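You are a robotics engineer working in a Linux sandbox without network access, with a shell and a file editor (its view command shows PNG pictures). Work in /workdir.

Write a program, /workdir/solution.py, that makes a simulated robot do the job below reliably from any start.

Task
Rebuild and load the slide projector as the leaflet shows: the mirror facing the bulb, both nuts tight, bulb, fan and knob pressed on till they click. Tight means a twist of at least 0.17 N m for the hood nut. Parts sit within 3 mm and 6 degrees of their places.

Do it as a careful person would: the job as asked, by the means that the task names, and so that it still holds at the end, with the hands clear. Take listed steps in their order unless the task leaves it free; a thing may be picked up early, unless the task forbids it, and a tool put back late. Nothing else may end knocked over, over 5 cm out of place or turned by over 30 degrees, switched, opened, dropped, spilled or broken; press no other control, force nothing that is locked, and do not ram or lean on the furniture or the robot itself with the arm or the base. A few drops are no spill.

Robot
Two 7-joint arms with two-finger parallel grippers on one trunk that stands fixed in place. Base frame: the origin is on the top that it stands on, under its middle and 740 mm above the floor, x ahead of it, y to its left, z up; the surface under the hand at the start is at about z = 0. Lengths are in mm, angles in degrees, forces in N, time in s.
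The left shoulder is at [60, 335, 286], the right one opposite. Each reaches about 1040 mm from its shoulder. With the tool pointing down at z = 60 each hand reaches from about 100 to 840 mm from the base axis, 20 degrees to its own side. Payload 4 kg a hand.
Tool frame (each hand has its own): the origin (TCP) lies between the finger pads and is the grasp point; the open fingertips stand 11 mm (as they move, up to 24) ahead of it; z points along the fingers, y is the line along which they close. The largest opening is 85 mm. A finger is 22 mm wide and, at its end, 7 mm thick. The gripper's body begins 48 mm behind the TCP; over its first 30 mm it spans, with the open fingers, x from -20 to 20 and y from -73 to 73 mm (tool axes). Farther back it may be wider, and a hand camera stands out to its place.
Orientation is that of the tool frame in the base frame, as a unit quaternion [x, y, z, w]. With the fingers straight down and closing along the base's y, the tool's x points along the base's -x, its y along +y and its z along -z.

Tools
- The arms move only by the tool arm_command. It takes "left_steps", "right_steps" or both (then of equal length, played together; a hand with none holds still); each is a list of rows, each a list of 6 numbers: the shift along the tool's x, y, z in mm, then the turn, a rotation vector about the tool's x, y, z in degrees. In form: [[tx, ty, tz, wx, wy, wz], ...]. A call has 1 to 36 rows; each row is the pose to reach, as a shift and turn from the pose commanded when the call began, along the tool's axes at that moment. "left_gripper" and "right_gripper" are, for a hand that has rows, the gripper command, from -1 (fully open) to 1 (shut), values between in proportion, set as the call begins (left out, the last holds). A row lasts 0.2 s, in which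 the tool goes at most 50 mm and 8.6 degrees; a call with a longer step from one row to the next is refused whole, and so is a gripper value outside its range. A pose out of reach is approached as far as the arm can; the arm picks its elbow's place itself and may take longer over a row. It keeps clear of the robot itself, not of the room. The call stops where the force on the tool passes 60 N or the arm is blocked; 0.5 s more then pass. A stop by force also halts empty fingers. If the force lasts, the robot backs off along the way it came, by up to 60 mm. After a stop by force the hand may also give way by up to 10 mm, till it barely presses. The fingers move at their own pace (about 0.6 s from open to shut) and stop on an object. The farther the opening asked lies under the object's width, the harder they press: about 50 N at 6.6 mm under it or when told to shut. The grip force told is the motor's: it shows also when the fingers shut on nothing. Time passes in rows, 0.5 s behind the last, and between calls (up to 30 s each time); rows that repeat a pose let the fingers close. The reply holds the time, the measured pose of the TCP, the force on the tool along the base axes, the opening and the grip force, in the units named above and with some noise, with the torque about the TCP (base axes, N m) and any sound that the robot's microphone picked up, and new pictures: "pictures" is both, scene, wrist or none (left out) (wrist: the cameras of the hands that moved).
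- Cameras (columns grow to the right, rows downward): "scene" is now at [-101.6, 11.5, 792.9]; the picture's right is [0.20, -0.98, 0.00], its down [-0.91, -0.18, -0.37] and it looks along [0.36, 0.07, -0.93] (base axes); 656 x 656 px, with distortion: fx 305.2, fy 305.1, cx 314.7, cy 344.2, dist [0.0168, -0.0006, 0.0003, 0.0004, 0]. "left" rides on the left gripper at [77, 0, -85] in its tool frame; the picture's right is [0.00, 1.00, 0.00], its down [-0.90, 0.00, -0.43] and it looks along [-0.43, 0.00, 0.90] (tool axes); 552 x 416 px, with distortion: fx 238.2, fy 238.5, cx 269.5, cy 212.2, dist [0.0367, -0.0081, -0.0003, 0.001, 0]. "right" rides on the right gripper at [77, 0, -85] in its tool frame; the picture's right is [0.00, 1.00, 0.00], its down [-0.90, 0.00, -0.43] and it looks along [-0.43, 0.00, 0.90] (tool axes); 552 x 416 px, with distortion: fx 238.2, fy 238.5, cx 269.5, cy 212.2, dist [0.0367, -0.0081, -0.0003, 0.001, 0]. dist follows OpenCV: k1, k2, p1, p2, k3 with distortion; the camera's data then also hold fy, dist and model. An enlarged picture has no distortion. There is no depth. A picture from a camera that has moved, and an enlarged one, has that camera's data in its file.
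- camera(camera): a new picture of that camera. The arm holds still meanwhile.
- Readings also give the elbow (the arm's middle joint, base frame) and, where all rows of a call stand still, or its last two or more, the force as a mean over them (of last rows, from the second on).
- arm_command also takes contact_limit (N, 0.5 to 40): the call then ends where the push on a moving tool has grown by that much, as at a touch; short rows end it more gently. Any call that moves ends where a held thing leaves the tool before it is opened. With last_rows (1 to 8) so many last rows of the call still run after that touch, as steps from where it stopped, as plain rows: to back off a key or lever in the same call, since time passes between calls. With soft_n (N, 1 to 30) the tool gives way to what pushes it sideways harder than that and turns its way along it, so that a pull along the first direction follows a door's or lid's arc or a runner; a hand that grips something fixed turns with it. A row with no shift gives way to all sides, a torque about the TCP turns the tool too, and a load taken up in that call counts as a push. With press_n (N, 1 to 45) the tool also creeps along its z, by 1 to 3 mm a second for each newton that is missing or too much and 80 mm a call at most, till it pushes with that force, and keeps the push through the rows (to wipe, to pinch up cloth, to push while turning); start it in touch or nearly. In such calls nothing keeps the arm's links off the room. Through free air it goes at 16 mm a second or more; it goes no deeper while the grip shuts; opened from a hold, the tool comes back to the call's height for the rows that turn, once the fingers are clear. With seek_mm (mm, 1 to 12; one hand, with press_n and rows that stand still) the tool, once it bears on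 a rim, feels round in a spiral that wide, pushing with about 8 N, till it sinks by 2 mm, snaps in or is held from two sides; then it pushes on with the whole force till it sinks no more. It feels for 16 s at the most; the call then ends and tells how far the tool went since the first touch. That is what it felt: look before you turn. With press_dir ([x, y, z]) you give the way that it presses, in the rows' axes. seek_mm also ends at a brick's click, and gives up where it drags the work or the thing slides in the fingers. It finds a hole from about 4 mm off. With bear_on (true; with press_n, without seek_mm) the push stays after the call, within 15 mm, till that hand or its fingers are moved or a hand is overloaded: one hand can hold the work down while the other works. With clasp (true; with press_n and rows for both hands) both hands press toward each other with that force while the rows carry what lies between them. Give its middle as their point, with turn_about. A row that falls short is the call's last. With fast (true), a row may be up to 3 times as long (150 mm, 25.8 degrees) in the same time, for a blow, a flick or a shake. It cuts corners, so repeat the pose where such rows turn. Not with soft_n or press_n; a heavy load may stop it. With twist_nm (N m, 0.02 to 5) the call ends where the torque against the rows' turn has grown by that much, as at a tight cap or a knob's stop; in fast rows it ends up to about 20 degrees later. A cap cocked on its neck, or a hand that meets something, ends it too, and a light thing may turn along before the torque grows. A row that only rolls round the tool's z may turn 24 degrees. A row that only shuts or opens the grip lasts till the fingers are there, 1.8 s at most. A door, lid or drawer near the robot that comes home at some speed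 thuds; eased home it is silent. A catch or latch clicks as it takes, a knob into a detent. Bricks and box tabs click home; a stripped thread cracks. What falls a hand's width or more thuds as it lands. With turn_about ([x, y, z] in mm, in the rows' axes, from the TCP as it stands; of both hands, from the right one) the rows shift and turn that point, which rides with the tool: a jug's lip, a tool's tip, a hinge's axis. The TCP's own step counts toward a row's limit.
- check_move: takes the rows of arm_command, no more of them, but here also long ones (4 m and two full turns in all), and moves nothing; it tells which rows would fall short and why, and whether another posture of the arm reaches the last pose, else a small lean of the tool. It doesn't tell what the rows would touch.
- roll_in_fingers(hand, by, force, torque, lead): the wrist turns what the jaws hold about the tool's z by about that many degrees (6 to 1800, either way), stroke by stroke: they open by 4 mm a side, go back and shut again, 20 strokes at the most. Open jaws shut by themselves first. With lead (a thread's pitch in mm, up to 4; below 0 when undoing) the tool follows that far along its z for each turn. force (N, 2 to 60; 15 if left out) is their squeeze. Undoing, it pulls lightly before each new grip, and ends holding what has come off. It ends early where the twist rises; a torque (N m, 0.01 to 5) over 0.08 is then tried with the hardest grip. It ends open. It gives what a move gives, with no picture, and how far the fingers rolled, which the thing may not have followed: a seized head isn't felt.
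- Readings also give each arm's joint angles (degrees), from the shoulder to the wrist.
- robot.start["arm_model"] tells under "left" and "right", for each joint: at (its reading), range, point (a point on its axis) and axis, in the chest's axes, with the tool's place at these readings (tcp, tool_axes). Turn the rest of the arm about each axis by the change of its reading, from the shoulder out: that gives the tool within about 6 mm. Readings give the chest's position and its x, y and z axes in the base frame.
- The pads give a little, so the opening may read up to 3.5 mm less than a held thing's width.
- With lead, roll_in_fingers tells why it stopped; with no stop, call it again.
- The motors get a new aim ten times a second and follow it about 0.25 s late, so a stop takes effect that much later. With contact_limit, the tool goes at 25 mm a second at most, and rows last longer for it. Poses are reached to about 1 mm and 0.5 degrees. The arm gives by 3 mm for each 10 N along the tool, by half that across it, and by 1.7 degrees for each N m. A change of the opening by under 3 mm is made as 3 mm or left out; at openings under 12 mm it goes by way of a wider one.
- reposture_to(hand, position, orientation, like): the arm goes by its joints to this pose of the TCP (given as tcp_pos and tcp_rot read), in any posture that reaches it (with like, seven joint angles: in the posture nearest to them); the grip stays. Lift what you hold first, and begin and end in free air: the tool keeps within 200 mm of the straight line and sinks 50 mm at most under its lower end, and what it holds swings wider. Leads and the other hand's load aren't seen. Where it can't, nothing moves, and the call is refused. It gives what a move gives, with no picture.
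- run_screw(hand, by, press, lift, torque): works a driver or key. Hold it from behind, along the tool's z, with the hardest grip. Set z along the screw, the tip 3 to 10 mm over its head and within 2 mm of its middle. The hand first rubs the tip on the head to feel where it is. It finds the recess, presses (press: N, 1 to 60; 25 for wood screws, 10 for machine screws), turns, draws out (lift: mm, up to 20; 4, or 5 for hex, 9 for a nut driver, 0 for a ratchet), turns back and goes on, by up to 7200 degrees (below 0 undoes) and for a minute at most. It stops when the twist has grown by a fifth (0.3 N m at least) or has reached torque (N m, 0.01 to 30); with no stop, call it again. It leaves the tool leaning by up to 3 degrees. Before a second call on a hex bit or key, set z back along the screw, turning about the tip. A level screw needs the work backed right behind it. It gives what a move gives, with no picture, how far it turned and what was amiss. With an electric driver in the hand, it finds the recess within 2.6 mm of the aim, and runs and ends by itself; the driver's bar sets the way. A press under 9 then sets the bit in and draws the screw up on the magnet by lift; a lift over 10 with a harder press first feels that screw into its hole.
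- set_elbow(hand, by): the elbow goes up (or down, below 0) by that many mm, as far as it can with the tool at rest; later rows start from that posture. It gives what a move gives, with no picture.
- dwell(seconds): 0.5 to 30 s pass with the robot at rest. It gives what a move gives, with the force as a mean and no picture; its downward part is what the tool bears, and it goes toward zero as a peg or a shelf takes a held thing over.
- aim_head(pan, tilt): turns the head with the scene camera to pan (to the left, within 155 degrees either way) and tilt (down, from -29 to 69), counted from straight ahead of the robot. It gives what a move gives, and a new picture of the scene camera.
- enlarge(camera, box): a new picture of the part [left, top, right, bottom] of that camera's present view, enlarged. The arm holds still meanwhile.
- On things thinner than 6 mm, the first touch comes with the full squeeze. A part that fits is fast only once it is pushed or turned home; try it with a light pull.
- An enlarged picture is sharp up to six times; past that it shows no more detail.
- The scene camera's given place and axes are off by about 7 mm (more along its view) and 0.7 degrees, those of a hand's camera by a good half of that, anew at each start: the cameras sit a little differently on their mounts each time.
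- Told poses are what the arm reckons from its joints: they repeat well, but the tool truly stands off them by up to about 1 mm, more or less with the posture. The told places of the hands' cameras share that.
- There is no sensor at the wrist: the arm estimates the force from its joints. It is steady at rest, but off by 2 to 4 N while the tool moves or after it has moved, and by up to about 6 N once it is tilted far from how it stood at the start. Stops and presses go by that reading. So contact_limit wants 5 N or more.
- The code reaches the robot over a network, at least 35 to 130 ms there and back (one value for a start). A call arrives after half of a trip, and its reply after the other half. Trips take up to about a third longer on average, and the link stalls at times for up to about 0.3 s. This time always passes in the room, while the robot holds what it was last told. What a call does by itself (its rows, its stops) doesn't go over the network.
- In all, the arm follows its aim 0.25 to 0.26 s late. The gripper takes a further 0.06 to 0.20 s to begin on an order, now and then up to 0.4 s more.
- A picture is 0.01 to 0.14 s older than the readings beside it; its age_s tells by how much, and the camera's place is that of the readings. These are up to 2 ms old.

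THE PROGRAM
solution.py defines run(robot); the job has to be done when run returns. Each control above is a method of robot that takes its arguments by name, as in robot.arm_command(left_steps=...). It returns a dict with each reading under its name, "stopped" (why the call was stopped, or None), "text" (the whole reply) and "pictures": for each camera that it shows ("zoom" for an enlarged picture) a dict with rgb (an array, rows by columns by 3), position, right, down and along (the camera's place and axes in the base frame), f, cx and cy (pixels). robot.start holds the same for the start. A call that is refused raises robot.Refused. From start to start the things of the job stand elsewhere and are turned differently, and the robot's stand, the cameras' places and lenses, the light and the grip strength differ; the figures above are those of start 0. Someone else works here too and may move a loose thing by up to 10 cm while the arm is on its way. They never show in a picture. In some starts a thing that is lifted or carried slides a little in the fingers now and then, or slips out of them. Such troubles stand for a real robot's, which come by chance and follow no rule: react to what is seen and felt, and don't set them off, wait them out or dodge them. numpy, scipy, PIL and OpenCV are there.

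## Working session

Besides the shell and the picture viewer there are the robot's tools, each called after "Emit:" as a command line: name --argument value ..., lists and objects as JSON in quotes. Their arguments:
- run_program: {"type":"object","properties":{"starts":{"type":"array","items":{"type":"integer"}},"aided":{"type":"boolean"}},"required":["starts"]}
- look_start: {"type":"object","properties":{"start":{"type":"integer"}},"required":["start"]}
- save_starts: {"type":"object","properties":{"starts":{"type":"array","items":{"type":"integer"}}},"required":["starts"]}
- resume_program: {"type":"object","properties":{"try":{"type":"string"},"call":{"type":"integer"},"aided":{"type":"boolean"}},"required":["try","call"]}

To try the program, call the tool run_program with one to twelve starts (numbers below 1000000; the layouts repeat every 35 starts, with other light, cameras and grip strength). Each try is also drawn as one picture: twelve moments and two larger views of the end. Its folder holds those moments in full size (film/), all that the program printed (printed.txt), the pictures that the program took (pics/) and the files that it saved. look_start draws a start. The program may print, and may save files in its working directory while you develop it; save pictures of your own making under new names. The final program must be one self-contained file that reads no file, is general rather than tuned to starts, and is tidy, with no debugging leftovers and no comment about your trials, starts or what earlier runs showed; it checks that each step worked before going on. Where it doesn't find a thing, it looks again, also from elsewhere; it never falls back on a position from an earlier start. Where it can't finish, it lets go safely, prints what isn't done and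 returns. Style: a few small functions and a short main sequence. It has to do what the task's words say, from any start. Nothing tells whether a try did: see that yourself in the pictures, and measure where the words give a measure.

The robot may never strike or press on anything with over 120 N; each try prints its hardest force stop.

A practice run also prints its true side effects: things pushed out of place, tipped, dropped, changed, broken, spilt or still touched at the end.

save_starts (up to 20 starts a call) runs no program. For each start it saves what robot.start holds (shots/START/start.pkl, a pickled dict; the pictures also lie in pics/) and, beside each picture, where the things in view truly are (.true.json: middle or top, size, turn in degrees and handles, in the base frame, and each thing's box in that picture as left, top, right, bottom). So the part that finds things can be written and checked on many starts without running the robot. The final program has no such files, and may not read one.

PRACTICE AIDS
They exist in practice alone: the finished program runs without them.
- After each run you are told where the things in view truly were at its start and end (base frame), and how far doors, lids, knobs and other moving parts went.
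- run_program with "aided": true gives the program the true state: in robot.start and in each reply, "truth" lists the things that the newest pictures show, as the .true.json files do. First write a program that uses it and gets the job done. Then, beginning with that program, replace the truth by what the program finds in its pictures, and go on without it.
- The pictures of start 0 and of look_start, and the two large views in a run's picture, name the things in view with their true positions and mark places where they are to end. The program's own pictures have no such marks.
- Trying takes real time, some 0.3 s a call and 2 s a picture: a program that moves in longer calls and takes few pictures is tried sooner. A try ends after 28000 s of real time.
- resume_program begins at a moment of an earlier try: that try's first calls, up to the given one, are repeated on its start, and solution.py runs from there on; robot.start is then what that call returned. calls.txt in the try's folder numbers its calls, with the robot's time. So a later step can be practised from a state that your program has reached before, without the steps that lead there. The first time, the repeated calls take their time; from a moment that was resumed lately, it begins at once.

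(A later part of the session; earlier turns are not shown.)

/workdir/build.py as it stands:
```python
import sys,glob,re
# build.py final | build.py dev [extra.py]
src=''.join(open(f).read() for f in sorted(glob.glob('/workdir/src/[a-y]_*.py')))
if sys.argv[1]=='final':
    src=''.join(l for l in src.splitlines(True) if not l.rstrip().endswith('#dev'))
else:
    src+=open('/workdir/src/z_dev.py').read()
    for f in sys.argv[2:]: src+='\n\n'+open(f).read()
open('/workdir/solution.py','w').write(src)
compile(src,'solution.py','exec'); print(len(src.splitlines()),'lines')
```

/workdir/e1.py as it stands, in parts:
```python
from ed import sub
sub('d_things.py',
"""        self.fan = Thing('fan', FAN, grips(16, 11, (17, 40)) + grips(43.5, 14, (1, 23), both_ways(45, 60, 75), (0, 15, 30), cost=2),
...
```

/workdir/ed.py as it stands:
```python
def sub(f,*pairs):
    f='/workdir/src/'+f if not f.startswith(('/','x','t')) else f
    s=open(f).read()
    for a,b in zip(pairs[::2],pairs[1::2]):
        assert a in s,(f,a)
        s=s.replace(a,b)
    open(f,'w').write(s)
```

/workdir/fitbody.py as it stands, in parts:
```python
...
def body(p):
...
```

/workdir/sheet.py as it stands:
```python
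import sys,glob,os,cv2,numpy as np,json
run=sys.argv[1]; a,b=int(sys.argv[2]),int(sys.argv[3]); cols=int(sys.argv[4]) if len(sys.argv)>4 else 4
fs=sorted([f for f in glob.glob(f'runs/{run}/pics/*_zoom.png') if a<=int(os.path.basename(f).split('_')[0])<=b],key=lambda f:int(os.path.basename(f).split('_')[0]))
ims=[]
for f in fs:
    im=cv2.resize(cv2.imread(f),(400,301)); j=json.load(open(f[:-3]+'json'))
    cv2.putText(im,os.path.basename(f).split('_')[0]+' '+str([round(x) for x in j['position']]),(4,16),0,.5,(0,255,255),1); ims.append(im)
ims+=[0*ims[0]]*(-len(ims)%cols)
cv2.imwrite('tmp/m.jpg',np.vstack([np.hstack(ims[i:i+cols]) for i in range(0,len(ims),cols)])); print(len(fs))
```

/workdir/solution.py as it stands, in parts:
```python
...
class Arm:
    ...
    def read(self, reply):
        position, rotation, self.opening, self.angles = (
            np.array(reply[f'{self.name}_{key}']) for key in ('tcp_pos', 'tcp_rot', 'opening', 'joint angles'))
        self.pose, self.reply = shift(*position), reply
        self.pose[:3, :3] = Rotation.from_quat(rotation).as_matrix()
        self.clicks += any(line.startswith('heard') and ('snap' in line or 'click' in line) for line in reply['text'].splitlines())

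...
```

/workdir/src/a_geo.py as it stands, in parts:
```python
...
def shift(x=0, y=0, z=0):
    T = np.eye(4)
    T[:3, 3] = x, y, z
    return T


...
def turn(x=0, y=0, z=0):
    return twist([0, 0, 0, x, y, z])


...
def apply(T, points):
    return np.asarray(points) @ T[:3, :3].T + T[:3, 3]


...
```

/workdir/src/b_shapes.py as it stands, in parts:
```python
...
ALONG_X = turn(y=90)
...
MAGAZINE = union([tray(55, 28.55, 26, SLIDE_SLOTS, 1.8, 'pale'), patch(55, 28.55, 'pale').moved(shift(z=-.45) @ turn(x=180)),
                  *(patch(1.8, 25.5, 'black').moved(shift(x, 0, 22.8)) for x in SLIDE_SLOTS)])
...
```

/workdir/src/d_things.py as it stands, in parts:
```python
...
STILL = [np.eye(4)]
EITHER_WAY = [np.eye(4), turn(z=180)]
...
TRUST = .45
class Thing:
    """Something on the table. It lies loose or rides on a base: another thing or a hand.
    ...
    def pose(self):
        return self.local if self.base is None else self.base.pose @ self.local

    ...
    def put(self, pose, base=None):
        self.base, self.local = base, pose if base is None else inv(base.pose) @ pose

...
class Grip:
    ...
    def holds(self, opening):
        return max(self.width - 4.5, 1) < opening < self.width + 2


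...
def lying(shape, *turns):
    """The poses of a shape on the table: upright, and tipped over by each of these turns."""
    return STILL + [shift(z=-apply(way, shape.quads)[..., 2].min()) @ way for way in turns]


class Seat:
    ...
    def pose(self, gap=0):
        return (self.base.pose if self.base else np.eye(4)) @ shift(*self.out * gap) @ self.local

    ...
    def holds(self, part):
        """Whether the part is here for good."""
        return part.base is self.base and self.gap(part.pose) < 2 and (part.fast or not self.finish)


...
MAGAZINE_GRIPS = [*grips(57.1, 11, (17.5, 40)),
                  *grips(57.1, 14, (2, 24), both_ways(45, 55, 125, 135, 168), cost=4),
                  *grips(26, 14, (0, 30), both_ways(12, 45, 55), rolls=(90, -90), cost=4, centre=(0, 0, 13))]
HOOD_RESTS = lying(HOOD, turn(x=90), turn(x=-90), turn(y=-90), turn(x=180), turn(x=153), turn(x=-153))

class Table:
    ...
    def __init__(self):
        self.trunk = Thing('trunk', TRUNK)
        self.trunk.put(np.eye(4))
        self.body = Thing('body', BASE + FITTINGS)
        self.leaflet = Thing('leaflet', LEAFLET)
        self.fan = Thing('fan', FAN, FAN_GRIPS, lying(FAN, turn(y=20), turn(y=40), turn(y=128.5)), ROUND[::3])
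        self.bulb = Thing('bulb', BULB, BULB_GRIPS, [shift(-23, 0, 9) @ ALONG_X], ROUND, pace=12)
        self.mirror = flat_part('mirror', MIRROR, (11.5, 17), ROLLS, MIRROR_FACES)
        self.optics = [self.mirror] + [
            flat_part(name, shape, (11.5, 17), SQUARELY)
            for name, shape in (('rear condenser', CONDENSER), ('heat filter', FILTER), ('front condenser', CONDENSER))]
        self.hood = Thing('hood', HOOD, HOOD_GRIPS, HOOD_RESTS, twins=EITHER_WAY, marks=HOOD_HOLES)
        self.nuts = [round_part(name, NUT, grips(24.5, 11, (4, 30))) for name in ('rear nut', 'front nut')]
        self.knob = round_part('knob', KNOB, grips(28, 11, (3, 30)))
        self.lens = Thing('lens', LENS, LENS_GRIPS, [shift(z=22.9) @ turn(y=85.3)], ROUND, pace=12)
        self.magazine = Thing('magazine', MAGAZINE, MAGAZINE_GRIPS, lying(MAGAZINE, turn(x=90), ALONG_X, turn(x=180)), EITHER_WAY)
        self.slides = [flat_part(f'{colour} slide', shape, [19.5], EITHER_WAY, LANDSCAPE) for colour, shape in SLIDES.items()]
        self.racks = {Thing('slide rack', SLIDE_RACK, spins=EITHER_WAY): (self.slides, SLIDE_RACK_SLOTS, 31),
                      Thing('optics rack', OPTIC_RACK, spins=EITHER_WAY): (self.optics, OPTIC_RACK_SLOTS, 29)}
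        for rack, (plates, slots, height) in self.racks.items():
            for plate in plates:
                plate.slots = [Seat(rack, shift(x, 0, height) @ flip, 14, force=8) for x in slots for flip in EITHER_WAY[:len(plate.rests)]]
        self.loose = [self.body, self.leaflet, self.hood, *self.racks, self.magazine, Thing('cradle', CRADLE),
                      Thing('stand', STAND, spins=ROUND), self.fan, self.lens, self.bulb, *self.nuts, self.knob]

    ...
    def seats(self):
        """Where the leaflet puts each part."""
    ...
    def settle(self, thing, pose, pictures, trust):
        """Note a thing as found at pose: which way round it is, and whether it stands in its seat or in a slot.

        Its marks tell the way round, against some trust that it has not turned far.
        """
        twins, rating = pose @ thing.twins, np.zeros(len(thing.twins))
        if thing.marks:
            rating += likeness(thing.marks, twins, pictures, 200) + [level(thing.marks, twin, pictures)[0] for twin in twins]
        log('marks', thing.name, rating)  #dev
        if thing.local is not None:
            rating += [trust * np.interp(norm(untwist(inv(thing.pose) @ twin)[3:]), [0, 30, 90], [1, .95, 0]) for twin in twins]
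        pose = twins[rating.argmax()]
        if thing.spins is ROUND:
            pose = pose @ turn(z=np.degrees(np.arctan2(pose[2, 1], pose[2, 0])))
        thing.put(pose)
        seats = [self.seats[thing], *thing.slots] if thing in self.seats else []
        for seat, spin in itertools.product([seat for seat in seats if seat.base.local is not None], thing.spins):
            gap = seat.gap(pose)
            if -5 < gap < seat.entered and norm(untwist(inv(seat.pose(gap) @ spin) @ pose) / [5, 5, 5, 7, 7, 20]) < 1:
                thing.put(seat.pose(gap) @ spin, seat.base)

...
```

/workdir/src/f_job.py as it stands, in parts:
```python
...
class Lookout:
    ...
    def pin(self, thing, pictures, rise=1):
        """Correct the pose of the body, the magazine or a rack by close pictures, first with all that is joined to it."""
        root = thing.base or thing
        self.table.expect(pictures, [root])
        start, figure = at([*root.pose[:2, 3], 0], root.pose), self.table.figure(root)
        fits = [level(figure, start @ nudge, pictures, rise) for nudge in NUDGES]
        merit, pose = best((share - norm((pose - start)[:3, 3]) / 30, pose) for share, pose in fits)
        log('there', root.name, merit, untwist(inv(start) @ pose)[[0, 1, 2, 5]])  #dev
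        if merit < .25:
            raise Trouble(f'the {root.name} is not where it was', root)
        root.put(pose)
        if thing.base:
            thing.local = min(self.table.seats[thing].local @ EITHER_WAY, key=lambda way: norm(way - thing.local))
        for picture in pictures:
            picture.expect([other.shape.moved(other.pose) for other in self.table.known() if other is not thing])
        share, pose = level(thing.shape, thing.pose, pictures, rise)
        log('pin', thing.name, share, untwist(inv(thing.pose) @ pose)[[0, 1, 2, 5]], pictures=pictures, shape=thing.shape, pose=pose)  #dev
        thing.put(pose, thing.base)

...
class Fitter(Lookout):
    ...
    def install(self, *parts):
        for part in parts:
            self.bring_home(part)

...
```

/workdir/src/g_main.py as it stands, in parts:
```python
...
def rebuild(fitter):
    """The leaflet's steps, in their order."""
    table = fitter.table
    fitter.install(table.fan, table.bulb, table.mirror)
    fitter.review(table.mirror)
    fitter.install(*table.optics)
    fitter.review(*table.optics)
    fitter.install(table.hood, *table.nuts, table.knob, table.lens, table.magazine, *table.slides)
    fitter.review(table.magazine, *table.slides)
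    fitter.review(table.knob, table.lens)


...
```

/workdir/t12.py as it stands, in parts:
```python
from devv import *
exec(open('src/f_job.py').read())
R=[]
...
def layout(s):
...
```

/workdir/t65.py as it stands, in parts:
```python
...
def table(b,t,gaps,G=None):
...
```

```bash
cd /workdir; for k in 133 180 139 121 135 140; do echo "== $k $(grep -h '^slide \|^confirm\|^trouble\|^gap\|^review' runs/047_start$k/log.txt | cut -c1-60 | tr '\n' '|')"; cat runs/047_start$k/printed.txt; done; grep -B4 -A2 -m1 '^slide ' runs/047_start133/log.txt | sed -e 's/q\[[^]]*\]//' | cut -c1-220
```

```text
== 133 gap lens 16.27 [ 0.22 -0.05 16.27] False |slide 16.27 -1.51 right 0.42 -0.00 |confirm lens 1.04 -0.18 |review [] [9]|slide -0.00 -1.89 left 0.21 -0.00 |confirm lens 1.05 -0.12 |review [] [11]|
== 180 gap lens 16.47 [ 0.03 -0.36 16.47] False |slide 16.47 -1.11 right 0.42 0.00 |confirm lens 1.04 -0.11 |review [] [9]|slide -0.00 -0.73 left 0.21 0.00 |confirm lens 1.01 -0.01 |review [] [11]|
== 139 gap lens 15.71 [-0.55  0.04 15.71] False |slide 15.71 0.73 right 0.00 0.00 |confirm lens 0.84 -0.48 |review [] [9]|slide -0.00 -0.06 left 0.00 0.00 |confirm lens 1.00 -0.04 |review [] [11]|
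== 121 gap lens 15.54 [-0.58  0.3  15.54] False |slide 15.54 -0.13 left 0.21 -0.00 |confirm lens 0.85 -0.30 |review [] [9]|slide 0.00 -1.13 right -0.00 -0.00 |confirm lens 0.85 -0.38 |review [] [11]|
== 135 gap lens -0.26 [0.29 0.02 0.32] False |gap lens 16.09 [-0.46 -0.28 16.09] False |slide 16.09 -0.39 left 0.21 -0.00 |confirm lens 0.82 0.16 |review [] [13]|slide -0.00 -0.95 right 0.21 -0.00 |confirm lens 0.81 0.24 |review [] [15]|
== 140 gap lens 16.27 [ 0.16 -0.71 16.27] False |slide 16.27 0.55 left -0.00 -0.00 |confirm lens 1.05 -0.46 |review [] [9]|slide 0.00 -0.95 right -0.00 0.00 |confirm lens 1.13 -0.15 |review [] [11]|
   #93 t=255.6 arm_command right 7 [-18.4   0.  -41.1  -0.   -0.    0. ]  -> [106.8, 74.1, 124.6] F[0.7, 1.5, 0.1] o53.8  
   #94 t=257.5 arm_command right 5 [-34.6  -0.6  14.   -0.1  -1.    0.3] {'right_gripper': 0.2941176470588235} -> [71.3, 84.6, 125.9] F[-0.4, 1.2, 1.6] o30.0  
   #95 t=260.1 arm_command right 8 [17.1  0.8 37.2 -0.3  0.1 -0.1] {'contact_limit': 10} -> [70.6, 83.5, 84.9] F[0.9, 0.1, 1.4] o30.0  
   #96 t=263.9 arm_command right 22 [ 36.6  -0.4 -17.2   0.5  -0.    0.1] {'contact_limit': 9} -> [93.7, 77.3, 85.8] F[-2.2, 0.2, 2.1] o30.0  ["stopped in row 16 (right hand): the force on the tool changed by as much as 
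slide 16.27 -1.51 right 0.42 -0.00 
   #97 t=266.1 arm_command right 8 [-23.8  -0.3 -38.5   0.    0.   -0. ]  -> [88.9, 79.1, 130.4] F[0.6, -0.1, -0.4] o30.0  
==== checkpoint lens call 97 cpu 79.29 
```

```bash
cd /workdir && python3 build.py final && awk 'length>140' solution.py; python3 - <<'EOF'
import ast,re,collections
src=open('solution.py').read(); tree=ast.parse(src)
names=collections.Counter(re.findall(r'[A-Za-z_]\w*',src))
defs=[n.name for n in ast.walk(tree) if isinstance(n,(ast.FunctionDef,ast.ClassDef))]
for n in tree.body:
    if isinstance(n,ast.Assign):
        defs+=[x.id for t in n.targets for x in ast.walk(t) if isinstance(x,ast.Name)]
    if isinstance(n,(ast.Import,ast.ImportFrom)): defs+=[(a.asname or a.name) for a in n.names]
print('unused:',[d for d in defs if names[d]<2])
for f in ast.walk(tree):
    if isinstance(f,ast.FunctionDef):
        st={x.id for x in ast.walk(f) if isinstance(x,ast.Name) and isinstance(x.ctx,ast.Store)}|{a.arg for a in f.args.args}
        ld={x.id for x in ast.walk(f) if isinstance(x,ast.Name) and isinstance(x.ctx,ast.Load)}
        u=st-ld-{'_','self'}
        if u: print(f.name,u)
print([l for l in src.splitlines() if '#' in l and '-----' not in l])
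EOF
sed -n 1,130p solution.py
```

```text
1578 lines
unused: ['__add__']
["PAINTS = {  # mean and spread of brightness, warmth and greenness, counted from the blue mat's"]
"""Rebuild and load the slide projector. Lengths are in mm, angles in degrees, poses 4 x 4 matrices."""
import itertools
from collections import Counter
from contextlib import suppress
from functools import cached_property, lru_cache

import cv2
import numpy as np
from numpy.linalg import inv, norm
from scipy.ndimage import maximum_filter1d
from scipy.optimize import linear_sum_assignment
from scipy.spatial.transform import Rotation


class Trouble(Exception):
    """A step did not go as planned; things names those that may not be where they were thought to be."""

    def __init__(self, text, *things):
        super().__init__(text)
        self.things = things


# ---------------------------------------------------------------- poses

def shift(x=0, y=0, z=0):
    T = np.eye(4)
    T[:3, 3] = x, y, z
    return T


def twist(v):
    """The pose with shift v[:3] and rotation vector v[3:]."""
    T = shift(*v[:3])
    T[:3, :3] = cv2.Rodrigues(np.radians(np.array(v[3:], float)))[0]
    return T


def untwist(T):
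    return np.r_[T[:3, 3], Rotation.from_matrix(T[:3, :3]).as_rotvec(degrees=True)]


def turn(x=0, y=0, z=0):
    return twist([0, 0, 0, x, y, z])


def at(point, T=np.eye(4)):
    """The orientation of T, placed at point."""
    T = T.copy()
    T[:3, 3] = point
    return T


def apply(T, points):
    return np.asarray(points) @ T[:3, :3].T + T[:3, 3]


def down(yaw=0, tilt=0):
    """The tool pointing down, turned by yaw and leaning by tilt about its closing line."""
    return turn(z=yaw) @ turn(y=180 + tilt)


def above(tool, height):
    """The tool raised by about height, in the plane of its pads."""
    return tool @ shift(*tool[2, :3] * [height, 0, height])


UPPER_ARM, FOREARM, HAND = 421, 314.4, 309.5


def shoulder(side):
    return np.array([60, 335 * side, 286])


def wrist(side, T):
    """The way from the shoulder to the wrist for the tool at T."""
    return T[:3, 3] - HAND * T[:3, 2] - shoulder(side)


def arm_angles(way, tip):
    """Heading, lift and bend of an arm, elbow up, that puts the point tip of its forearm at way from the shoulder."""
    out, length = np.sqrt(max(way[0] ** 2 + way[1] ** 2 - tip[1] ** 2, 1)), np.hypot(tip[0], tip[2])
    span = np.clip(np.hypot(out, way[2]), abs(UPPER_ARM - length) + 1, UPPER_ARM + length - 1)
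    return np.degrees([np.arctan2(way[1], way[0]) - np.arctan2(tip[1], out),
                       np.arctan2(out, way[2]) - np.arccos((UPPER_ARM ** 2 + span ** 2 - length ** 2) / (2 * UPPER_ARM * span)),
                       np.arccos((span ** 2 - UPPER_ARM ** 2 - length ** 2) / (2 * UPPER_ARM * length)) - np.arctan2(tip[0], tip[2])])


def joints(side, T):
    """The joint angles that reach T with the elbow up."""
    heading, lift, bend = arm_angles(wrist(side, T), (0, 0, FOREARM))
    R = turn(y=-lift - bend) @ turn(z=-heading) @ T
    a, b, c = np.degrees([np.arctan2(R[1, 2], R[0, 2]), np.arccos(np.clip(R[2, 2], -1, 1)), np.arctan2(-R[2, 1], R[2, 0])])
    return np.array([-side * heading, lift, 0, bend, side * a, b, side * c])


def tool_at(side, point, q):
    """The tool's pose at point, or as near as the arm gets, when the three joints of the wrist stand at q."""
    hand = shift(z=FOREARM) @ turn(z=side * q[0]) @ turn(y=q[1]) @ turn(z=side * q[2] + 180) @ shift(z=HAND)
    heading, lift, bend = arm_angles(point - shoulder(side), hand[:3, 3])
    return shift(*shoulder(side)) @ turn(z=heading) @ turn(y=lift) @ shift(z=UPPER_ARM) @ turn(y=np.clip(bend, 15, 143)) @ hand


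# ---------------------------------------------------------------- shapes

class Shape:
    """Painted quads, with the edges between them and the normals on both sides of each edge."""

    def __init__(self, *arrays):
        self.quads, self.normals, self.paints, self.edges, self.sides, self.marked = self.arrays = arrays

    def __add__(self, other):
        return union([self, other])

    def moved(self, T):
        R = T[:3, :3].T
        return Shape(apply(T, self.quads), self.normals @ R, self.paints, apply(T, self.edges), self.sides @ R, self.marked)

    @cached_property
    def corners(self):
        """The outermost points."""
        points = self.quads.reshape(-1, 3)
        return np.unique(points[(points @ np.transpose(list(itertools.product((-1, 0, 1), repeat=3)))).argmax(0)], axis=0)

    def painted(self, paint):
        return Shape(self.quads, self.normals, np.full(len(self.paints), paint), *self.arrays[3:])

    def scatter(self, count=None, gap=None):
        """Points spread over the surface, with their normals and paints."""
        a, b, c, d = self.quads.transpose(1, 0, 2)
        area = np.cumsum(norm(np.cross(c - a, d - b), axis=1) / 2)
```

Emit:
run_program --starts '[200,206,212,218,224,230]'

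```text
start 200: the program ran to its end; ended at 1762 s after 544 calls; force stops 0; side effects: none; picture: runs/048_start200/film.png
truly, at the start (base frame, mm): projector body middle [273.0, -55.0, 58.0], turned -34.0 degrees; red-framed mirror middle [148.0, 252.0, 29.0], turned -88.0 degrees; condenser lens middle [146.0, 324.0, 29.0], turned -88.0 degrees; green heat filter middle [147.0, 288.0, 29.0], turned -88.0 degrees; condenser lens middle [149.0, 216.0, 29.0], turned -88.0 degrees; lamp hood middle [496.0, 311.0, 40.0], turned -75.0 degrees; projection lens middle [430.0, -318.0, 23.0], turned 176.0 degrees; slide magazine middle [548.0, -390.0, 13.0], turned -121.0 degrees; white photo slide middle [282.0, -364.0, 31.0], turned -102.0 degrees; blue photo slide middle [302.0, -270.0, 31.0], turned -102.0 degrees; yellow photo slide middle [269.0, -427.0, 31.0], turned -102.0 degrees; green photo slide middle [295.0, -301.0, 31.0], turned -102.0 degrees; red photo slide middle [275.0, -395.0, 31.0], turned -102.0 degrees; orange photo slide middle [289.0, -333.0, 31.0], turned -102.0 degrees; projector bulb middle [317.0, 249.0, 9.0], turned 9.0 degrees; orange fan middle [232.0, 388.0, 16.0], turned -137.0 degrees
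truly, at the end (base frame, mm): projector body middle [273.0, -55.0, 58.0], turned -33.0 degrees; lamp hood middle [252.0, 7.0, 80.0], turned -33.0 degrees; projection lens middle [380.0, -77.0, 64.0], turned -33.0 degrees; slide magazine middle [214.0, -83.0, 53.0], turned -33.0 degrees; white photo slide middle [176.0, -59.0, 69.0], turned -33.0 degrees; blue photo slide middle [191.0, -69.0, 69.0], turned -33.0 degrees; yellow photo slide middle [206.0, -78.0, 69.0], turned -33.0 degrees; green photo slide middle [221.0, -88.0, 69.0], turned -33.0 degrees; red photo slide middle [236.0, -98.0, 69.0], turned -33.0 degrees; orange photo slide middle [251.0, -108.0, 69.0], turned -34.0 degrees; projector bulb middle [255.0, 5.0, 63.0], turned 39.0 degrees; focus knob middle [327.0, -156.0, 53.0], turned 61.0 degrees; hood nut middle [288.0, -61.0, 109.0], turned -160.0 degrees; hood nut middle [202.0, 81.0, 109.0], turned -135.0 degrees
front condenser: the right arm did not get there: it fell short

start 206: the program ran to its end; ended at 1913 s after 584 calls; force stops 1, the hardest at 63 N; side effects: none; picture: runs/048_start206/film.png
truly, at the start (base frame, mm): projector body middle [258.0, 68.0, 58.0], turned 147.0 degrees; red-framed mirror middle [225.0, 341.0, 29.0], turned -118.0 degrees; condenser lens middle [259.0, 405.0, 29.0], turned -118.0 degrees; green heat filter middle [242.0, 373.0, 29.0], turned -118.0 degrees; condenser lens middle [209.0, 309.0, 29.0], turned -118.0 degrees; lamp hood middle [464.0, 351.0, 40.0], turned -91.0 degrees; projection lens middle [421.0, -288.0, 23.0], turned 87.0 degrees; slide magazine middle [239.0, -418.0, 13.0], turned -174.0 degrees; white photo slide middle [186.0, -228.0, 31.0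], turned -88.0 degrees; blue photo slide middle [182.0, -132.0, 31.0], turned -88.0 degrees; yellow photo slide middle [188.0, -292.0, 31.0], turned -88.0 degrees; green photo slide middle [184.0, -164.0, 31.0], turned -88.0 degrees; red photo slide middle [187.0, -260.0, 31.0], turned -88.0 degrees; orange photo slide middle [185.0, -196.0, 31.0], turned -88.0 degrees; projector bulb middle [359.0, 389.0, 9.0], turned 103.0 degrees; orange fan middle [638.0, 288.0, 16.0], turned -76.0 degrees
truly, at the end (base frame, mm): projector body middle [258.0, 69.0, 58.0], turned 147.0 degrees; condenser lens middle [212.0, 50.0, 63.0], turned 147.0 degrees; lamp hood middle [280.0, 7.0, 80.0], turned 147.0 degrees; projection lens middle [150.0, 90.0, 64.0], turned 147.0 degrees; slide magazine middle [318.0, 97.0, 53.0], turned 147.0 degrees; white photo slide middle [281.0, 121.0, 69.0], turned 147.0 degrees; blue photo slide middle [296.0, 111.0, 69.0], turned -33.0 degrees; yellow photo slide middle [311.0, 101.0, 69.0], turned 147.0 degrees; green photo slide middle [326.0, 92.0, 69.0], turned -33.0 degrees; red photo slide middle [341.0, 82.0, 69.0], turned -33.0 degrees; orange photo slide middle [356.0, 72.0, 69.0], turned -33.0 degrees; projector bulb middle [276.0, 9.0, 63.0], turned 24.0 degrees; orange fan middle [332.0, -27.0, 60.0], turned -168.0 degrees; focus knob middle [203.0, 169.0, 53.0], turned 110.0 degrees; hood nut middle [330.0, -66.0, 109.0], turned 115.0 degrees; hood nut middle [242.0, 75.0, 109.0], turned 91.0 degrees
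rear nut: it slipped out of the fingers
front nut: the front nut is not in the fingers
magazine: it slipped out of the fingers

start 212: the program ran to its end; ended at 1776 s after 538 calls; force stops 0; side effects: none; picture: runs/048_start212/film.png
truly, at the start (base frame, mm): projector body middle [348.0, -25.0, 58.0], turned -95.0 degrees; red-framed mirror middle [160.0, 214.0, 29.0], turned -80.0 degrees; condenser lens middle [147.0, 285.0, 29.0], turned -80.0 degrees; green heat filter middle [154.0, 250.0, 29.0], turned -80.0 degrees; condenser lens middle [166.0, 179.0, 29.0], turned -80.0 degrees; lamp hood middle [452.0, 368.0, 40.0], turned -10.0 degrees; projection lens middle [541.0, -359.0, 23.0], turned -89.0 degrees; slide magazine middle [109.0, -70.0, 13.0], turned -105.0 degrees; white photo slide middle [287.0, -325.0, 31.0], turned -90.0 degrees; blue photo slide middle [288.0, -229.0, 31.0], turned -90.0 degrees; yellow photo slide middle [287.0, -389.0, 31.0], turned -90.0 degrees; green photo slide middle [288.0, -261.0, 31.0], turned -90.0 degrees; red photo slide middle [287.0, -357.0, 31.0], turned -90.0 degrees; orange photo slide middle [287.0, -293.0, 31.0], turned -90.0 degrees; projector bulb middle [460.0, 172.0, 9.0], turned -176.0 degrees; orange fan middle [143.0, 64.0, 16.0], turned 69.0 degrees
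truly, at the end (base frame, mm): projector body middle [348.0, -25.0, 58.0], turned -95.0 degrees; condenser lens middle [386.0, -56.0, 63.0], turned -95.0 degrees; lamp hood middle [393.0, 23.0, 80.0], turned -95.0 degrees; projection lens middle [380.0, -129.0, 64.0], turned -95.0 degrees; slide magazine middle [295.0, 13.0, 53.0], turned -95.0 degrees; white photo slide middle [299.0, 58.0, 69.0], turned -95.0 degrees; blue photo slide middle [298.0, 40.0, 69.0], turned -95.0 degrees; yellow photo slide middle [297.0, 23.0, 69.0], turned 85.0 degrees; green photo slide middle [295.0, 4.0, 69.0], turned -95.0 degrees; red photo slide middle [294.0, -14.0, 69.0], turned -95.0 degrees; orange photo slide middle [291.0, -31.0, 69.0], turned -95.0 degrees; projector bulb middle [392.0, 20.0, 63.0], turned -7.0 degrees; focus knob middle [285.0, -120.0, 53.0], turned 50.0 degrees; hood nut middle [350.0, -41.0, 109.0], turned 42.0 degrees; hood nut middle [433.0, 103.0, 109.0], turned -1.0 degrees
front nut: it slipped out of the fingers

start 218: the program ran to its end; ended at 1595 s after 496 calls; force stops 0; side effects: none; picture: runs/048_start218/film.png
truly, at the start (base frame, mm): projector body middle [377.0, 167.0, 58.0], turned -86.0 degrees; red-framed mirror middle [186.0, 365.0, 29.0], turned -71.0 degrees; green heat filter middle [174.0, 399.0, 29.0], turned -71.0 degrees; condenser lens middle [198.0, 331.0, 29.0], turned -71.0 degrees; lamp hood middle [540.0, 469.0, 40.0], turned -78.0 degrees; projection lens middle [474.0, -240.0, 23.0], turned 136.0 degrees; slide magazine middle [347.0, -79.0, 13.0], turned -108.0 degrees; white photo slide middle [164.0, -129.0, 31.0], turned -115.0 degrees; blue photo slide middle [205.0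, -43.0, 31.0], turned -115.0 degrees; yellow photo slide middle [136.0, -187.0, 31.0], turned -115.0 degrees; green photo slide middle [191.0, -72.0, 31.0], turned -115.0 degrees; red photo slide middle [150.0, -158.0, 31.0], turned -115.0 degrees; orange photo slide middle [178.0, -100.0, 31.0], turned -115.0 degrees; orange fan middle [317.0, 485.0, 16.0], turned -5.0 degrees; focus knob middle [115.0, 164.0, 9.0], turned -143.0 degrees; hood nut middle [343.0, -288.0, 7.0], turned -5.0 degrees
truly, at the end (base frame, mm): projector body middle [377.0, 167.0, 58.0], turned -86.0 degrees; condenser lens middle [419.0, 141.0, 63.0], turned -86.0 degrees; green heat filter middle [417.0, 165.0, 63.0], turned -86.0 degrees; lamp hood middle [414.0, 220.0, 80.0], turned -86.0 degrees; projection lens middle [424.0, 68.0, 64.0], turned -86.0 degrees; slide magazine middle [319.0, 198.0, 53.0], turned -87.0 degrees; white photo slide middle [317.0, 243.0, 69.0], turned -86.0 degrees; blue photo slide middle [318.0, 225.0, 69.0], turned -86.0 degrees; yellow photo slide middle [319.0, 207.0, 69.0], turned 93.0 degrees; green photo slide middle [320.0, 190.0, 69.0], turned -86.0 degrees; red photo slide middle [321.0, 172.0, 69.0], turned -86.0 degrees; orange photo slide middle [322.0, 153.0, 69.0], turned -87.0 degrees; orange fan middle [410.0, 284.0, 60.0], turned -41.0 degrees; focus knob middle [329.0, 63.0, 53.0], turned -96.0 degrees; hood nut middle [381.0, 151.0, 109.0], turned 18.0 degrees; hood nut middle [442.0, 305.0, 109.0], turned -60.0 degrees
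hood: the hood is not in the fingers

start 224: the program ran to its end; ended at 1698 s after 516 calls; force stops 0; side effects: none; picture: runs/048_start224/film.png
truly, at the start (base frame, mm): projector body middle [239.0, 107.0, 58.0], turned -5.0 degrees; red-framed mirror middle [183.0, 336.0, 29.0], turned -88.0 degrees; condenser lens middle [180.0, 408.0, 29.0], turned -88.0 degrees; green heat filter middle [182.0, 372.0, 29.0], turned -88.0 degrees; condenser lens middle [184.0, 301.0, 29.0], turned -88.0 degrees; lamp hood middle [494.0, 456.0, 40.0], turned 39.0 degrees; projection lens middle [417.0, -383.0, 23.0], turned 5.0 degrees; slide magazine middle [378.0, -282.0, 13.0], turned 155.0 degrees; white photo slide middle [256.0, -173.0, 31.0], turned -85.0 degrees; blue photo slide middle [248.0, -77.0, 31.0], turned -85.0 degrees; yellow photo slide middle [261.0, -236.0, 31.0], turned -85.0 degrees; green photo slide middle [251.0, -109.0, 31.0], turned -85.0 degrees; red photo slide middle [259.0, -204.0, 31.0], turned -85.0 degrees; orange photo slide middle [253.0, -141.0, 31.0], turned -85.0 degrees; orange fan middle [25.0, 431.0, 16.0], turned 98.0 degrees; focus knob middle [163.0, -48.0, 9.0], turned -153.0 degrees
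truly, at the end (base frame, mm): projector body middle [239.0, 107.0, 58.0], turned -5.0 degrees; green heat filter middle [247.0, 147.0, 63.0], turned 175.0 degrees; condenser lens middle [271.0, 144.0, 63.0], turned 175.0 degrees; lamp hood middle [192.0, 152.0, 80.0], turned -5.0 degrees; projection lens middle [344.0, 138.0, 64.0], turned -5.0 degrees; slide magazine middle [200.0, 54.0, 53.0], turned 175.0 degrees; white photo slide middle [156.0, 58.0, 69.0], turned -5.0 degrees; blue photo slide middle [174.0, 57.0, 69.0], turned -5.0 degrees; yellow photo slide middle [192.0, 55.0, 69.0], turned -5.0 degrees; green photo slide middle [209.0, 53.0, 69.0], turned -5.0 degrees; red photo slide middle [227.0, 51.0, 69.0], turned -5.0 degrees; orange photo slide middle [245.0, 50.0, 69.0], turned -5.0 degrees; focus knob middle [334.0, 43.0, 53.0], turned -132.0 degrees; hood nut middle [256.0, 109.0, 109.0], turned 78.0 degrees; hood nut middle [113.0, 194.0, 109.0], turned 159.0 degrees

start 230: the program ran to its end; ended at 1674 s after 505 calls; force stops 0; side effects: none; picture: runs/048_start230/film.png
truly, at the start (base frame, mm): projector body middle [386.0, 42.0, 58.0], turned 84.0 degrees; red-framed mirror middle [220.0, 380.0, 29.0], turned -123.0 degrees; condenser lens middle [260.0, 441.0, 29.0], turned -123.0 degrees; green heat filter middle [240.0, 411.0, 29.0], turned -123.0 degrees; condenser lens middle [201.0, 350.0, 29.0], turned -123.0 degrees; lamp hood middle [479.0, 465.0, 40.0], turned 173.0 degrees; projection lens middle [456.0, -403.0, 23.0], turned -5.0 degrees; slide magazine middle [347.0, -210.0, 13.0], turned -101.0 degrees; white photo slide middle [177.0, -234.0, 31.0], turned -82.0 degrees; blue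 photo slide middle [164.0, -139.0, 31.0], turned -82.0 degrees; yellow photo slide middle [187.0, -297.0, 31.0], turned -82.0 degrees; green photo slide middle [168.0, -170.0, 31.0], turned -82.0 degrees; red photo slide middle [182.0, -265.0, 31.0], turned -82.0 degrees; orange photo slide middle [173.0, -202.0, 31.0], turned -82.0 degrees; projector bulb middle [383.0, 368.0, 9.0], turned 170.0 degrees; orange fan middle [220.0, 115.0, 16.0], turned 141.0 degrees
truly, at the end (base frame, mm): projector body middle [386.0, 42.0, 58.0], turned 84.0 degrees; condenser lens middle [350.0, 74.0, 63.0], turned -96.0 degrees; lamp hood middle [342.0, -6.0, 80.0], turned 85.0 degrees; projection lens middle [357.0, 147.0, 64.0], turned 84.0 degrees; slide magazine middle [439.0, 2.0, 53.0], turned -96.0 degrees; white photo slide middle [435.0, -42.0, 69.0], turned -96.0 degrees; blue photo slide middle [436.0, -25.0, 69.0], turned -96.0 degrees; yellow photo slide middle [439.0, -7.0, 69.0], turned -96.0 degrees; green photo slide middle [441.0, 11.0, 69.0], turned -96.0 degrees; red photo slide middle [442.0, 29.0, 69.0], turned -96.0 degrees; orange photo slide middle [444.0, 47.0, 69.0], turned -96.0 degrees; projector bulb middle [342.0, -2.0, 63.0], turned -39.0 degrees; focus knob middle [451.0, 136.0, 53.0], turned -54.0 degrees; hood nut middle [299.0, -84.0, 109.0], turned -25.0 degrees; hood nut middle [385.0, 58.0, 109.0], turned 136.0 degrees; lens rack middle [231.0, 395.0, 10.0], turned -123.0 degrees
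fan: the fan is not in the fingers
yellow slide: the left arm did not get there: it fell short
```

```bash
cd /workdir && ls runs/048_start206/pics | grep zoom.png | sed 's/_zoom.png//' | sort -n | tr '\n' ' ' | cut -c250-; echo; grep -n roll_in runs/048_start206/calls.txt | tr '\n' ' '; python3 sheet.py 048_start206 305 520 7
```

```text
83 286 294 296 302 307 316 319 324 327 334 336 362 370 372 374 377 379 383 386 395 397 417 426 428 442 450 453 467 474 476 483 485 487 491 498 500 510 513 515 519 527 529 535 540 547 549 555 558 566 569 575 578 585 587 593 595 603 605 611 613 620 622 628 630 632 634 636 639 641 

301:301 868.0 s roll_in_fingers 303:303 928.5 s roll_in_fingers 305:305 984.7 s roll_in_fingers 356:356 1171.7 s roll_in_fingers 358:358 1242.7 s roll_in_fingers 360:360 1282.4 s roll_in_fingers 36
```

View /workdir/tmp/m.jpg

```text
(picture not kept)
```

```bash
cd /workdir && python3 - <<'EOF'
from ed import sub
sub('d_things.py','thing.put(seat.pose(gap) @ spin, seat.base)','thing.put(seat.pose(gap), seat.base)',
"""        self.magazine = Thing('magazine', MAGAZINE, MAGAZINE_GRIPS, lying(MAGAZINE, turn(x=90), ALONG_X, turn(x=180)), EITHER_WAY)
""","""        self.magazine = Thing('magazine', MAGAZINE, MAGAZINE_GRIPS, MAGAZINE_RESTS, EITHER_WAY, EITHER_WAY)
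""",
"""HOOD_RESTS = lying(""","""MAGAZINE_RESTS = lying(MAGAZINE, turn(x=90), ALONG_X, turn(x=180))
HOOD_RESTS = lying(""")
sub('f_job.py',"thing.local = min(self.table.seats[thing].local @ EITHER_WAY, key=lambda way: norm(way - thing.local))","thing.local = self.table.seats[thing].local")
sub('g_main.py',"""    fitter.install(table.hood, *table.nuts, table.knob, table.lens, table.magazine, *table.slides)
""","""    fitter.install(table.hood, *table.nuts, table.knob, table.lens, table.magazine)
    table.magazine.spins = STILL  # with slides in it, its way round counts
    fitter.install(*table.slides)
""")
EOF
cat > t73.py <<'EOF'
from t12 import *
b,t=layout(28); m=t.magazine; seat=t.seats[m]
for loaded in (0,1):
    if loaded: m.spins=STILL
    for prev in (EITHER_WAY if not loaded else STILL):
        for seen in EITHER_WAY:
            m.put(seat.pose(8*(1-loaded))@prev); t.settle(m,seat.pose(.5)@seen@shift(1,1),[],TRUST)
            print(loaded,seat.holds(m),apply(inv(t.body.pose),t.seats[t.slides[0]].pose()[:3,3]))
EOF
OMP_NUM_THREADS=1 python3 t73.py; python3 build.py dev x1.py; python3 endsheet.py 048_start200 048_start212 048_start218 048_start224 048_start230
```

```text
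0 True [-81.  -56.   69.5]
0 True [-81.  -56.   69.5]
0 True [-81.  -56.   69.5]
0 True [-81.  -56.   69.5]
1 True [-81.  -56.   69.5]
1 True [-81.  -56.   69.5]
1734 lines
```

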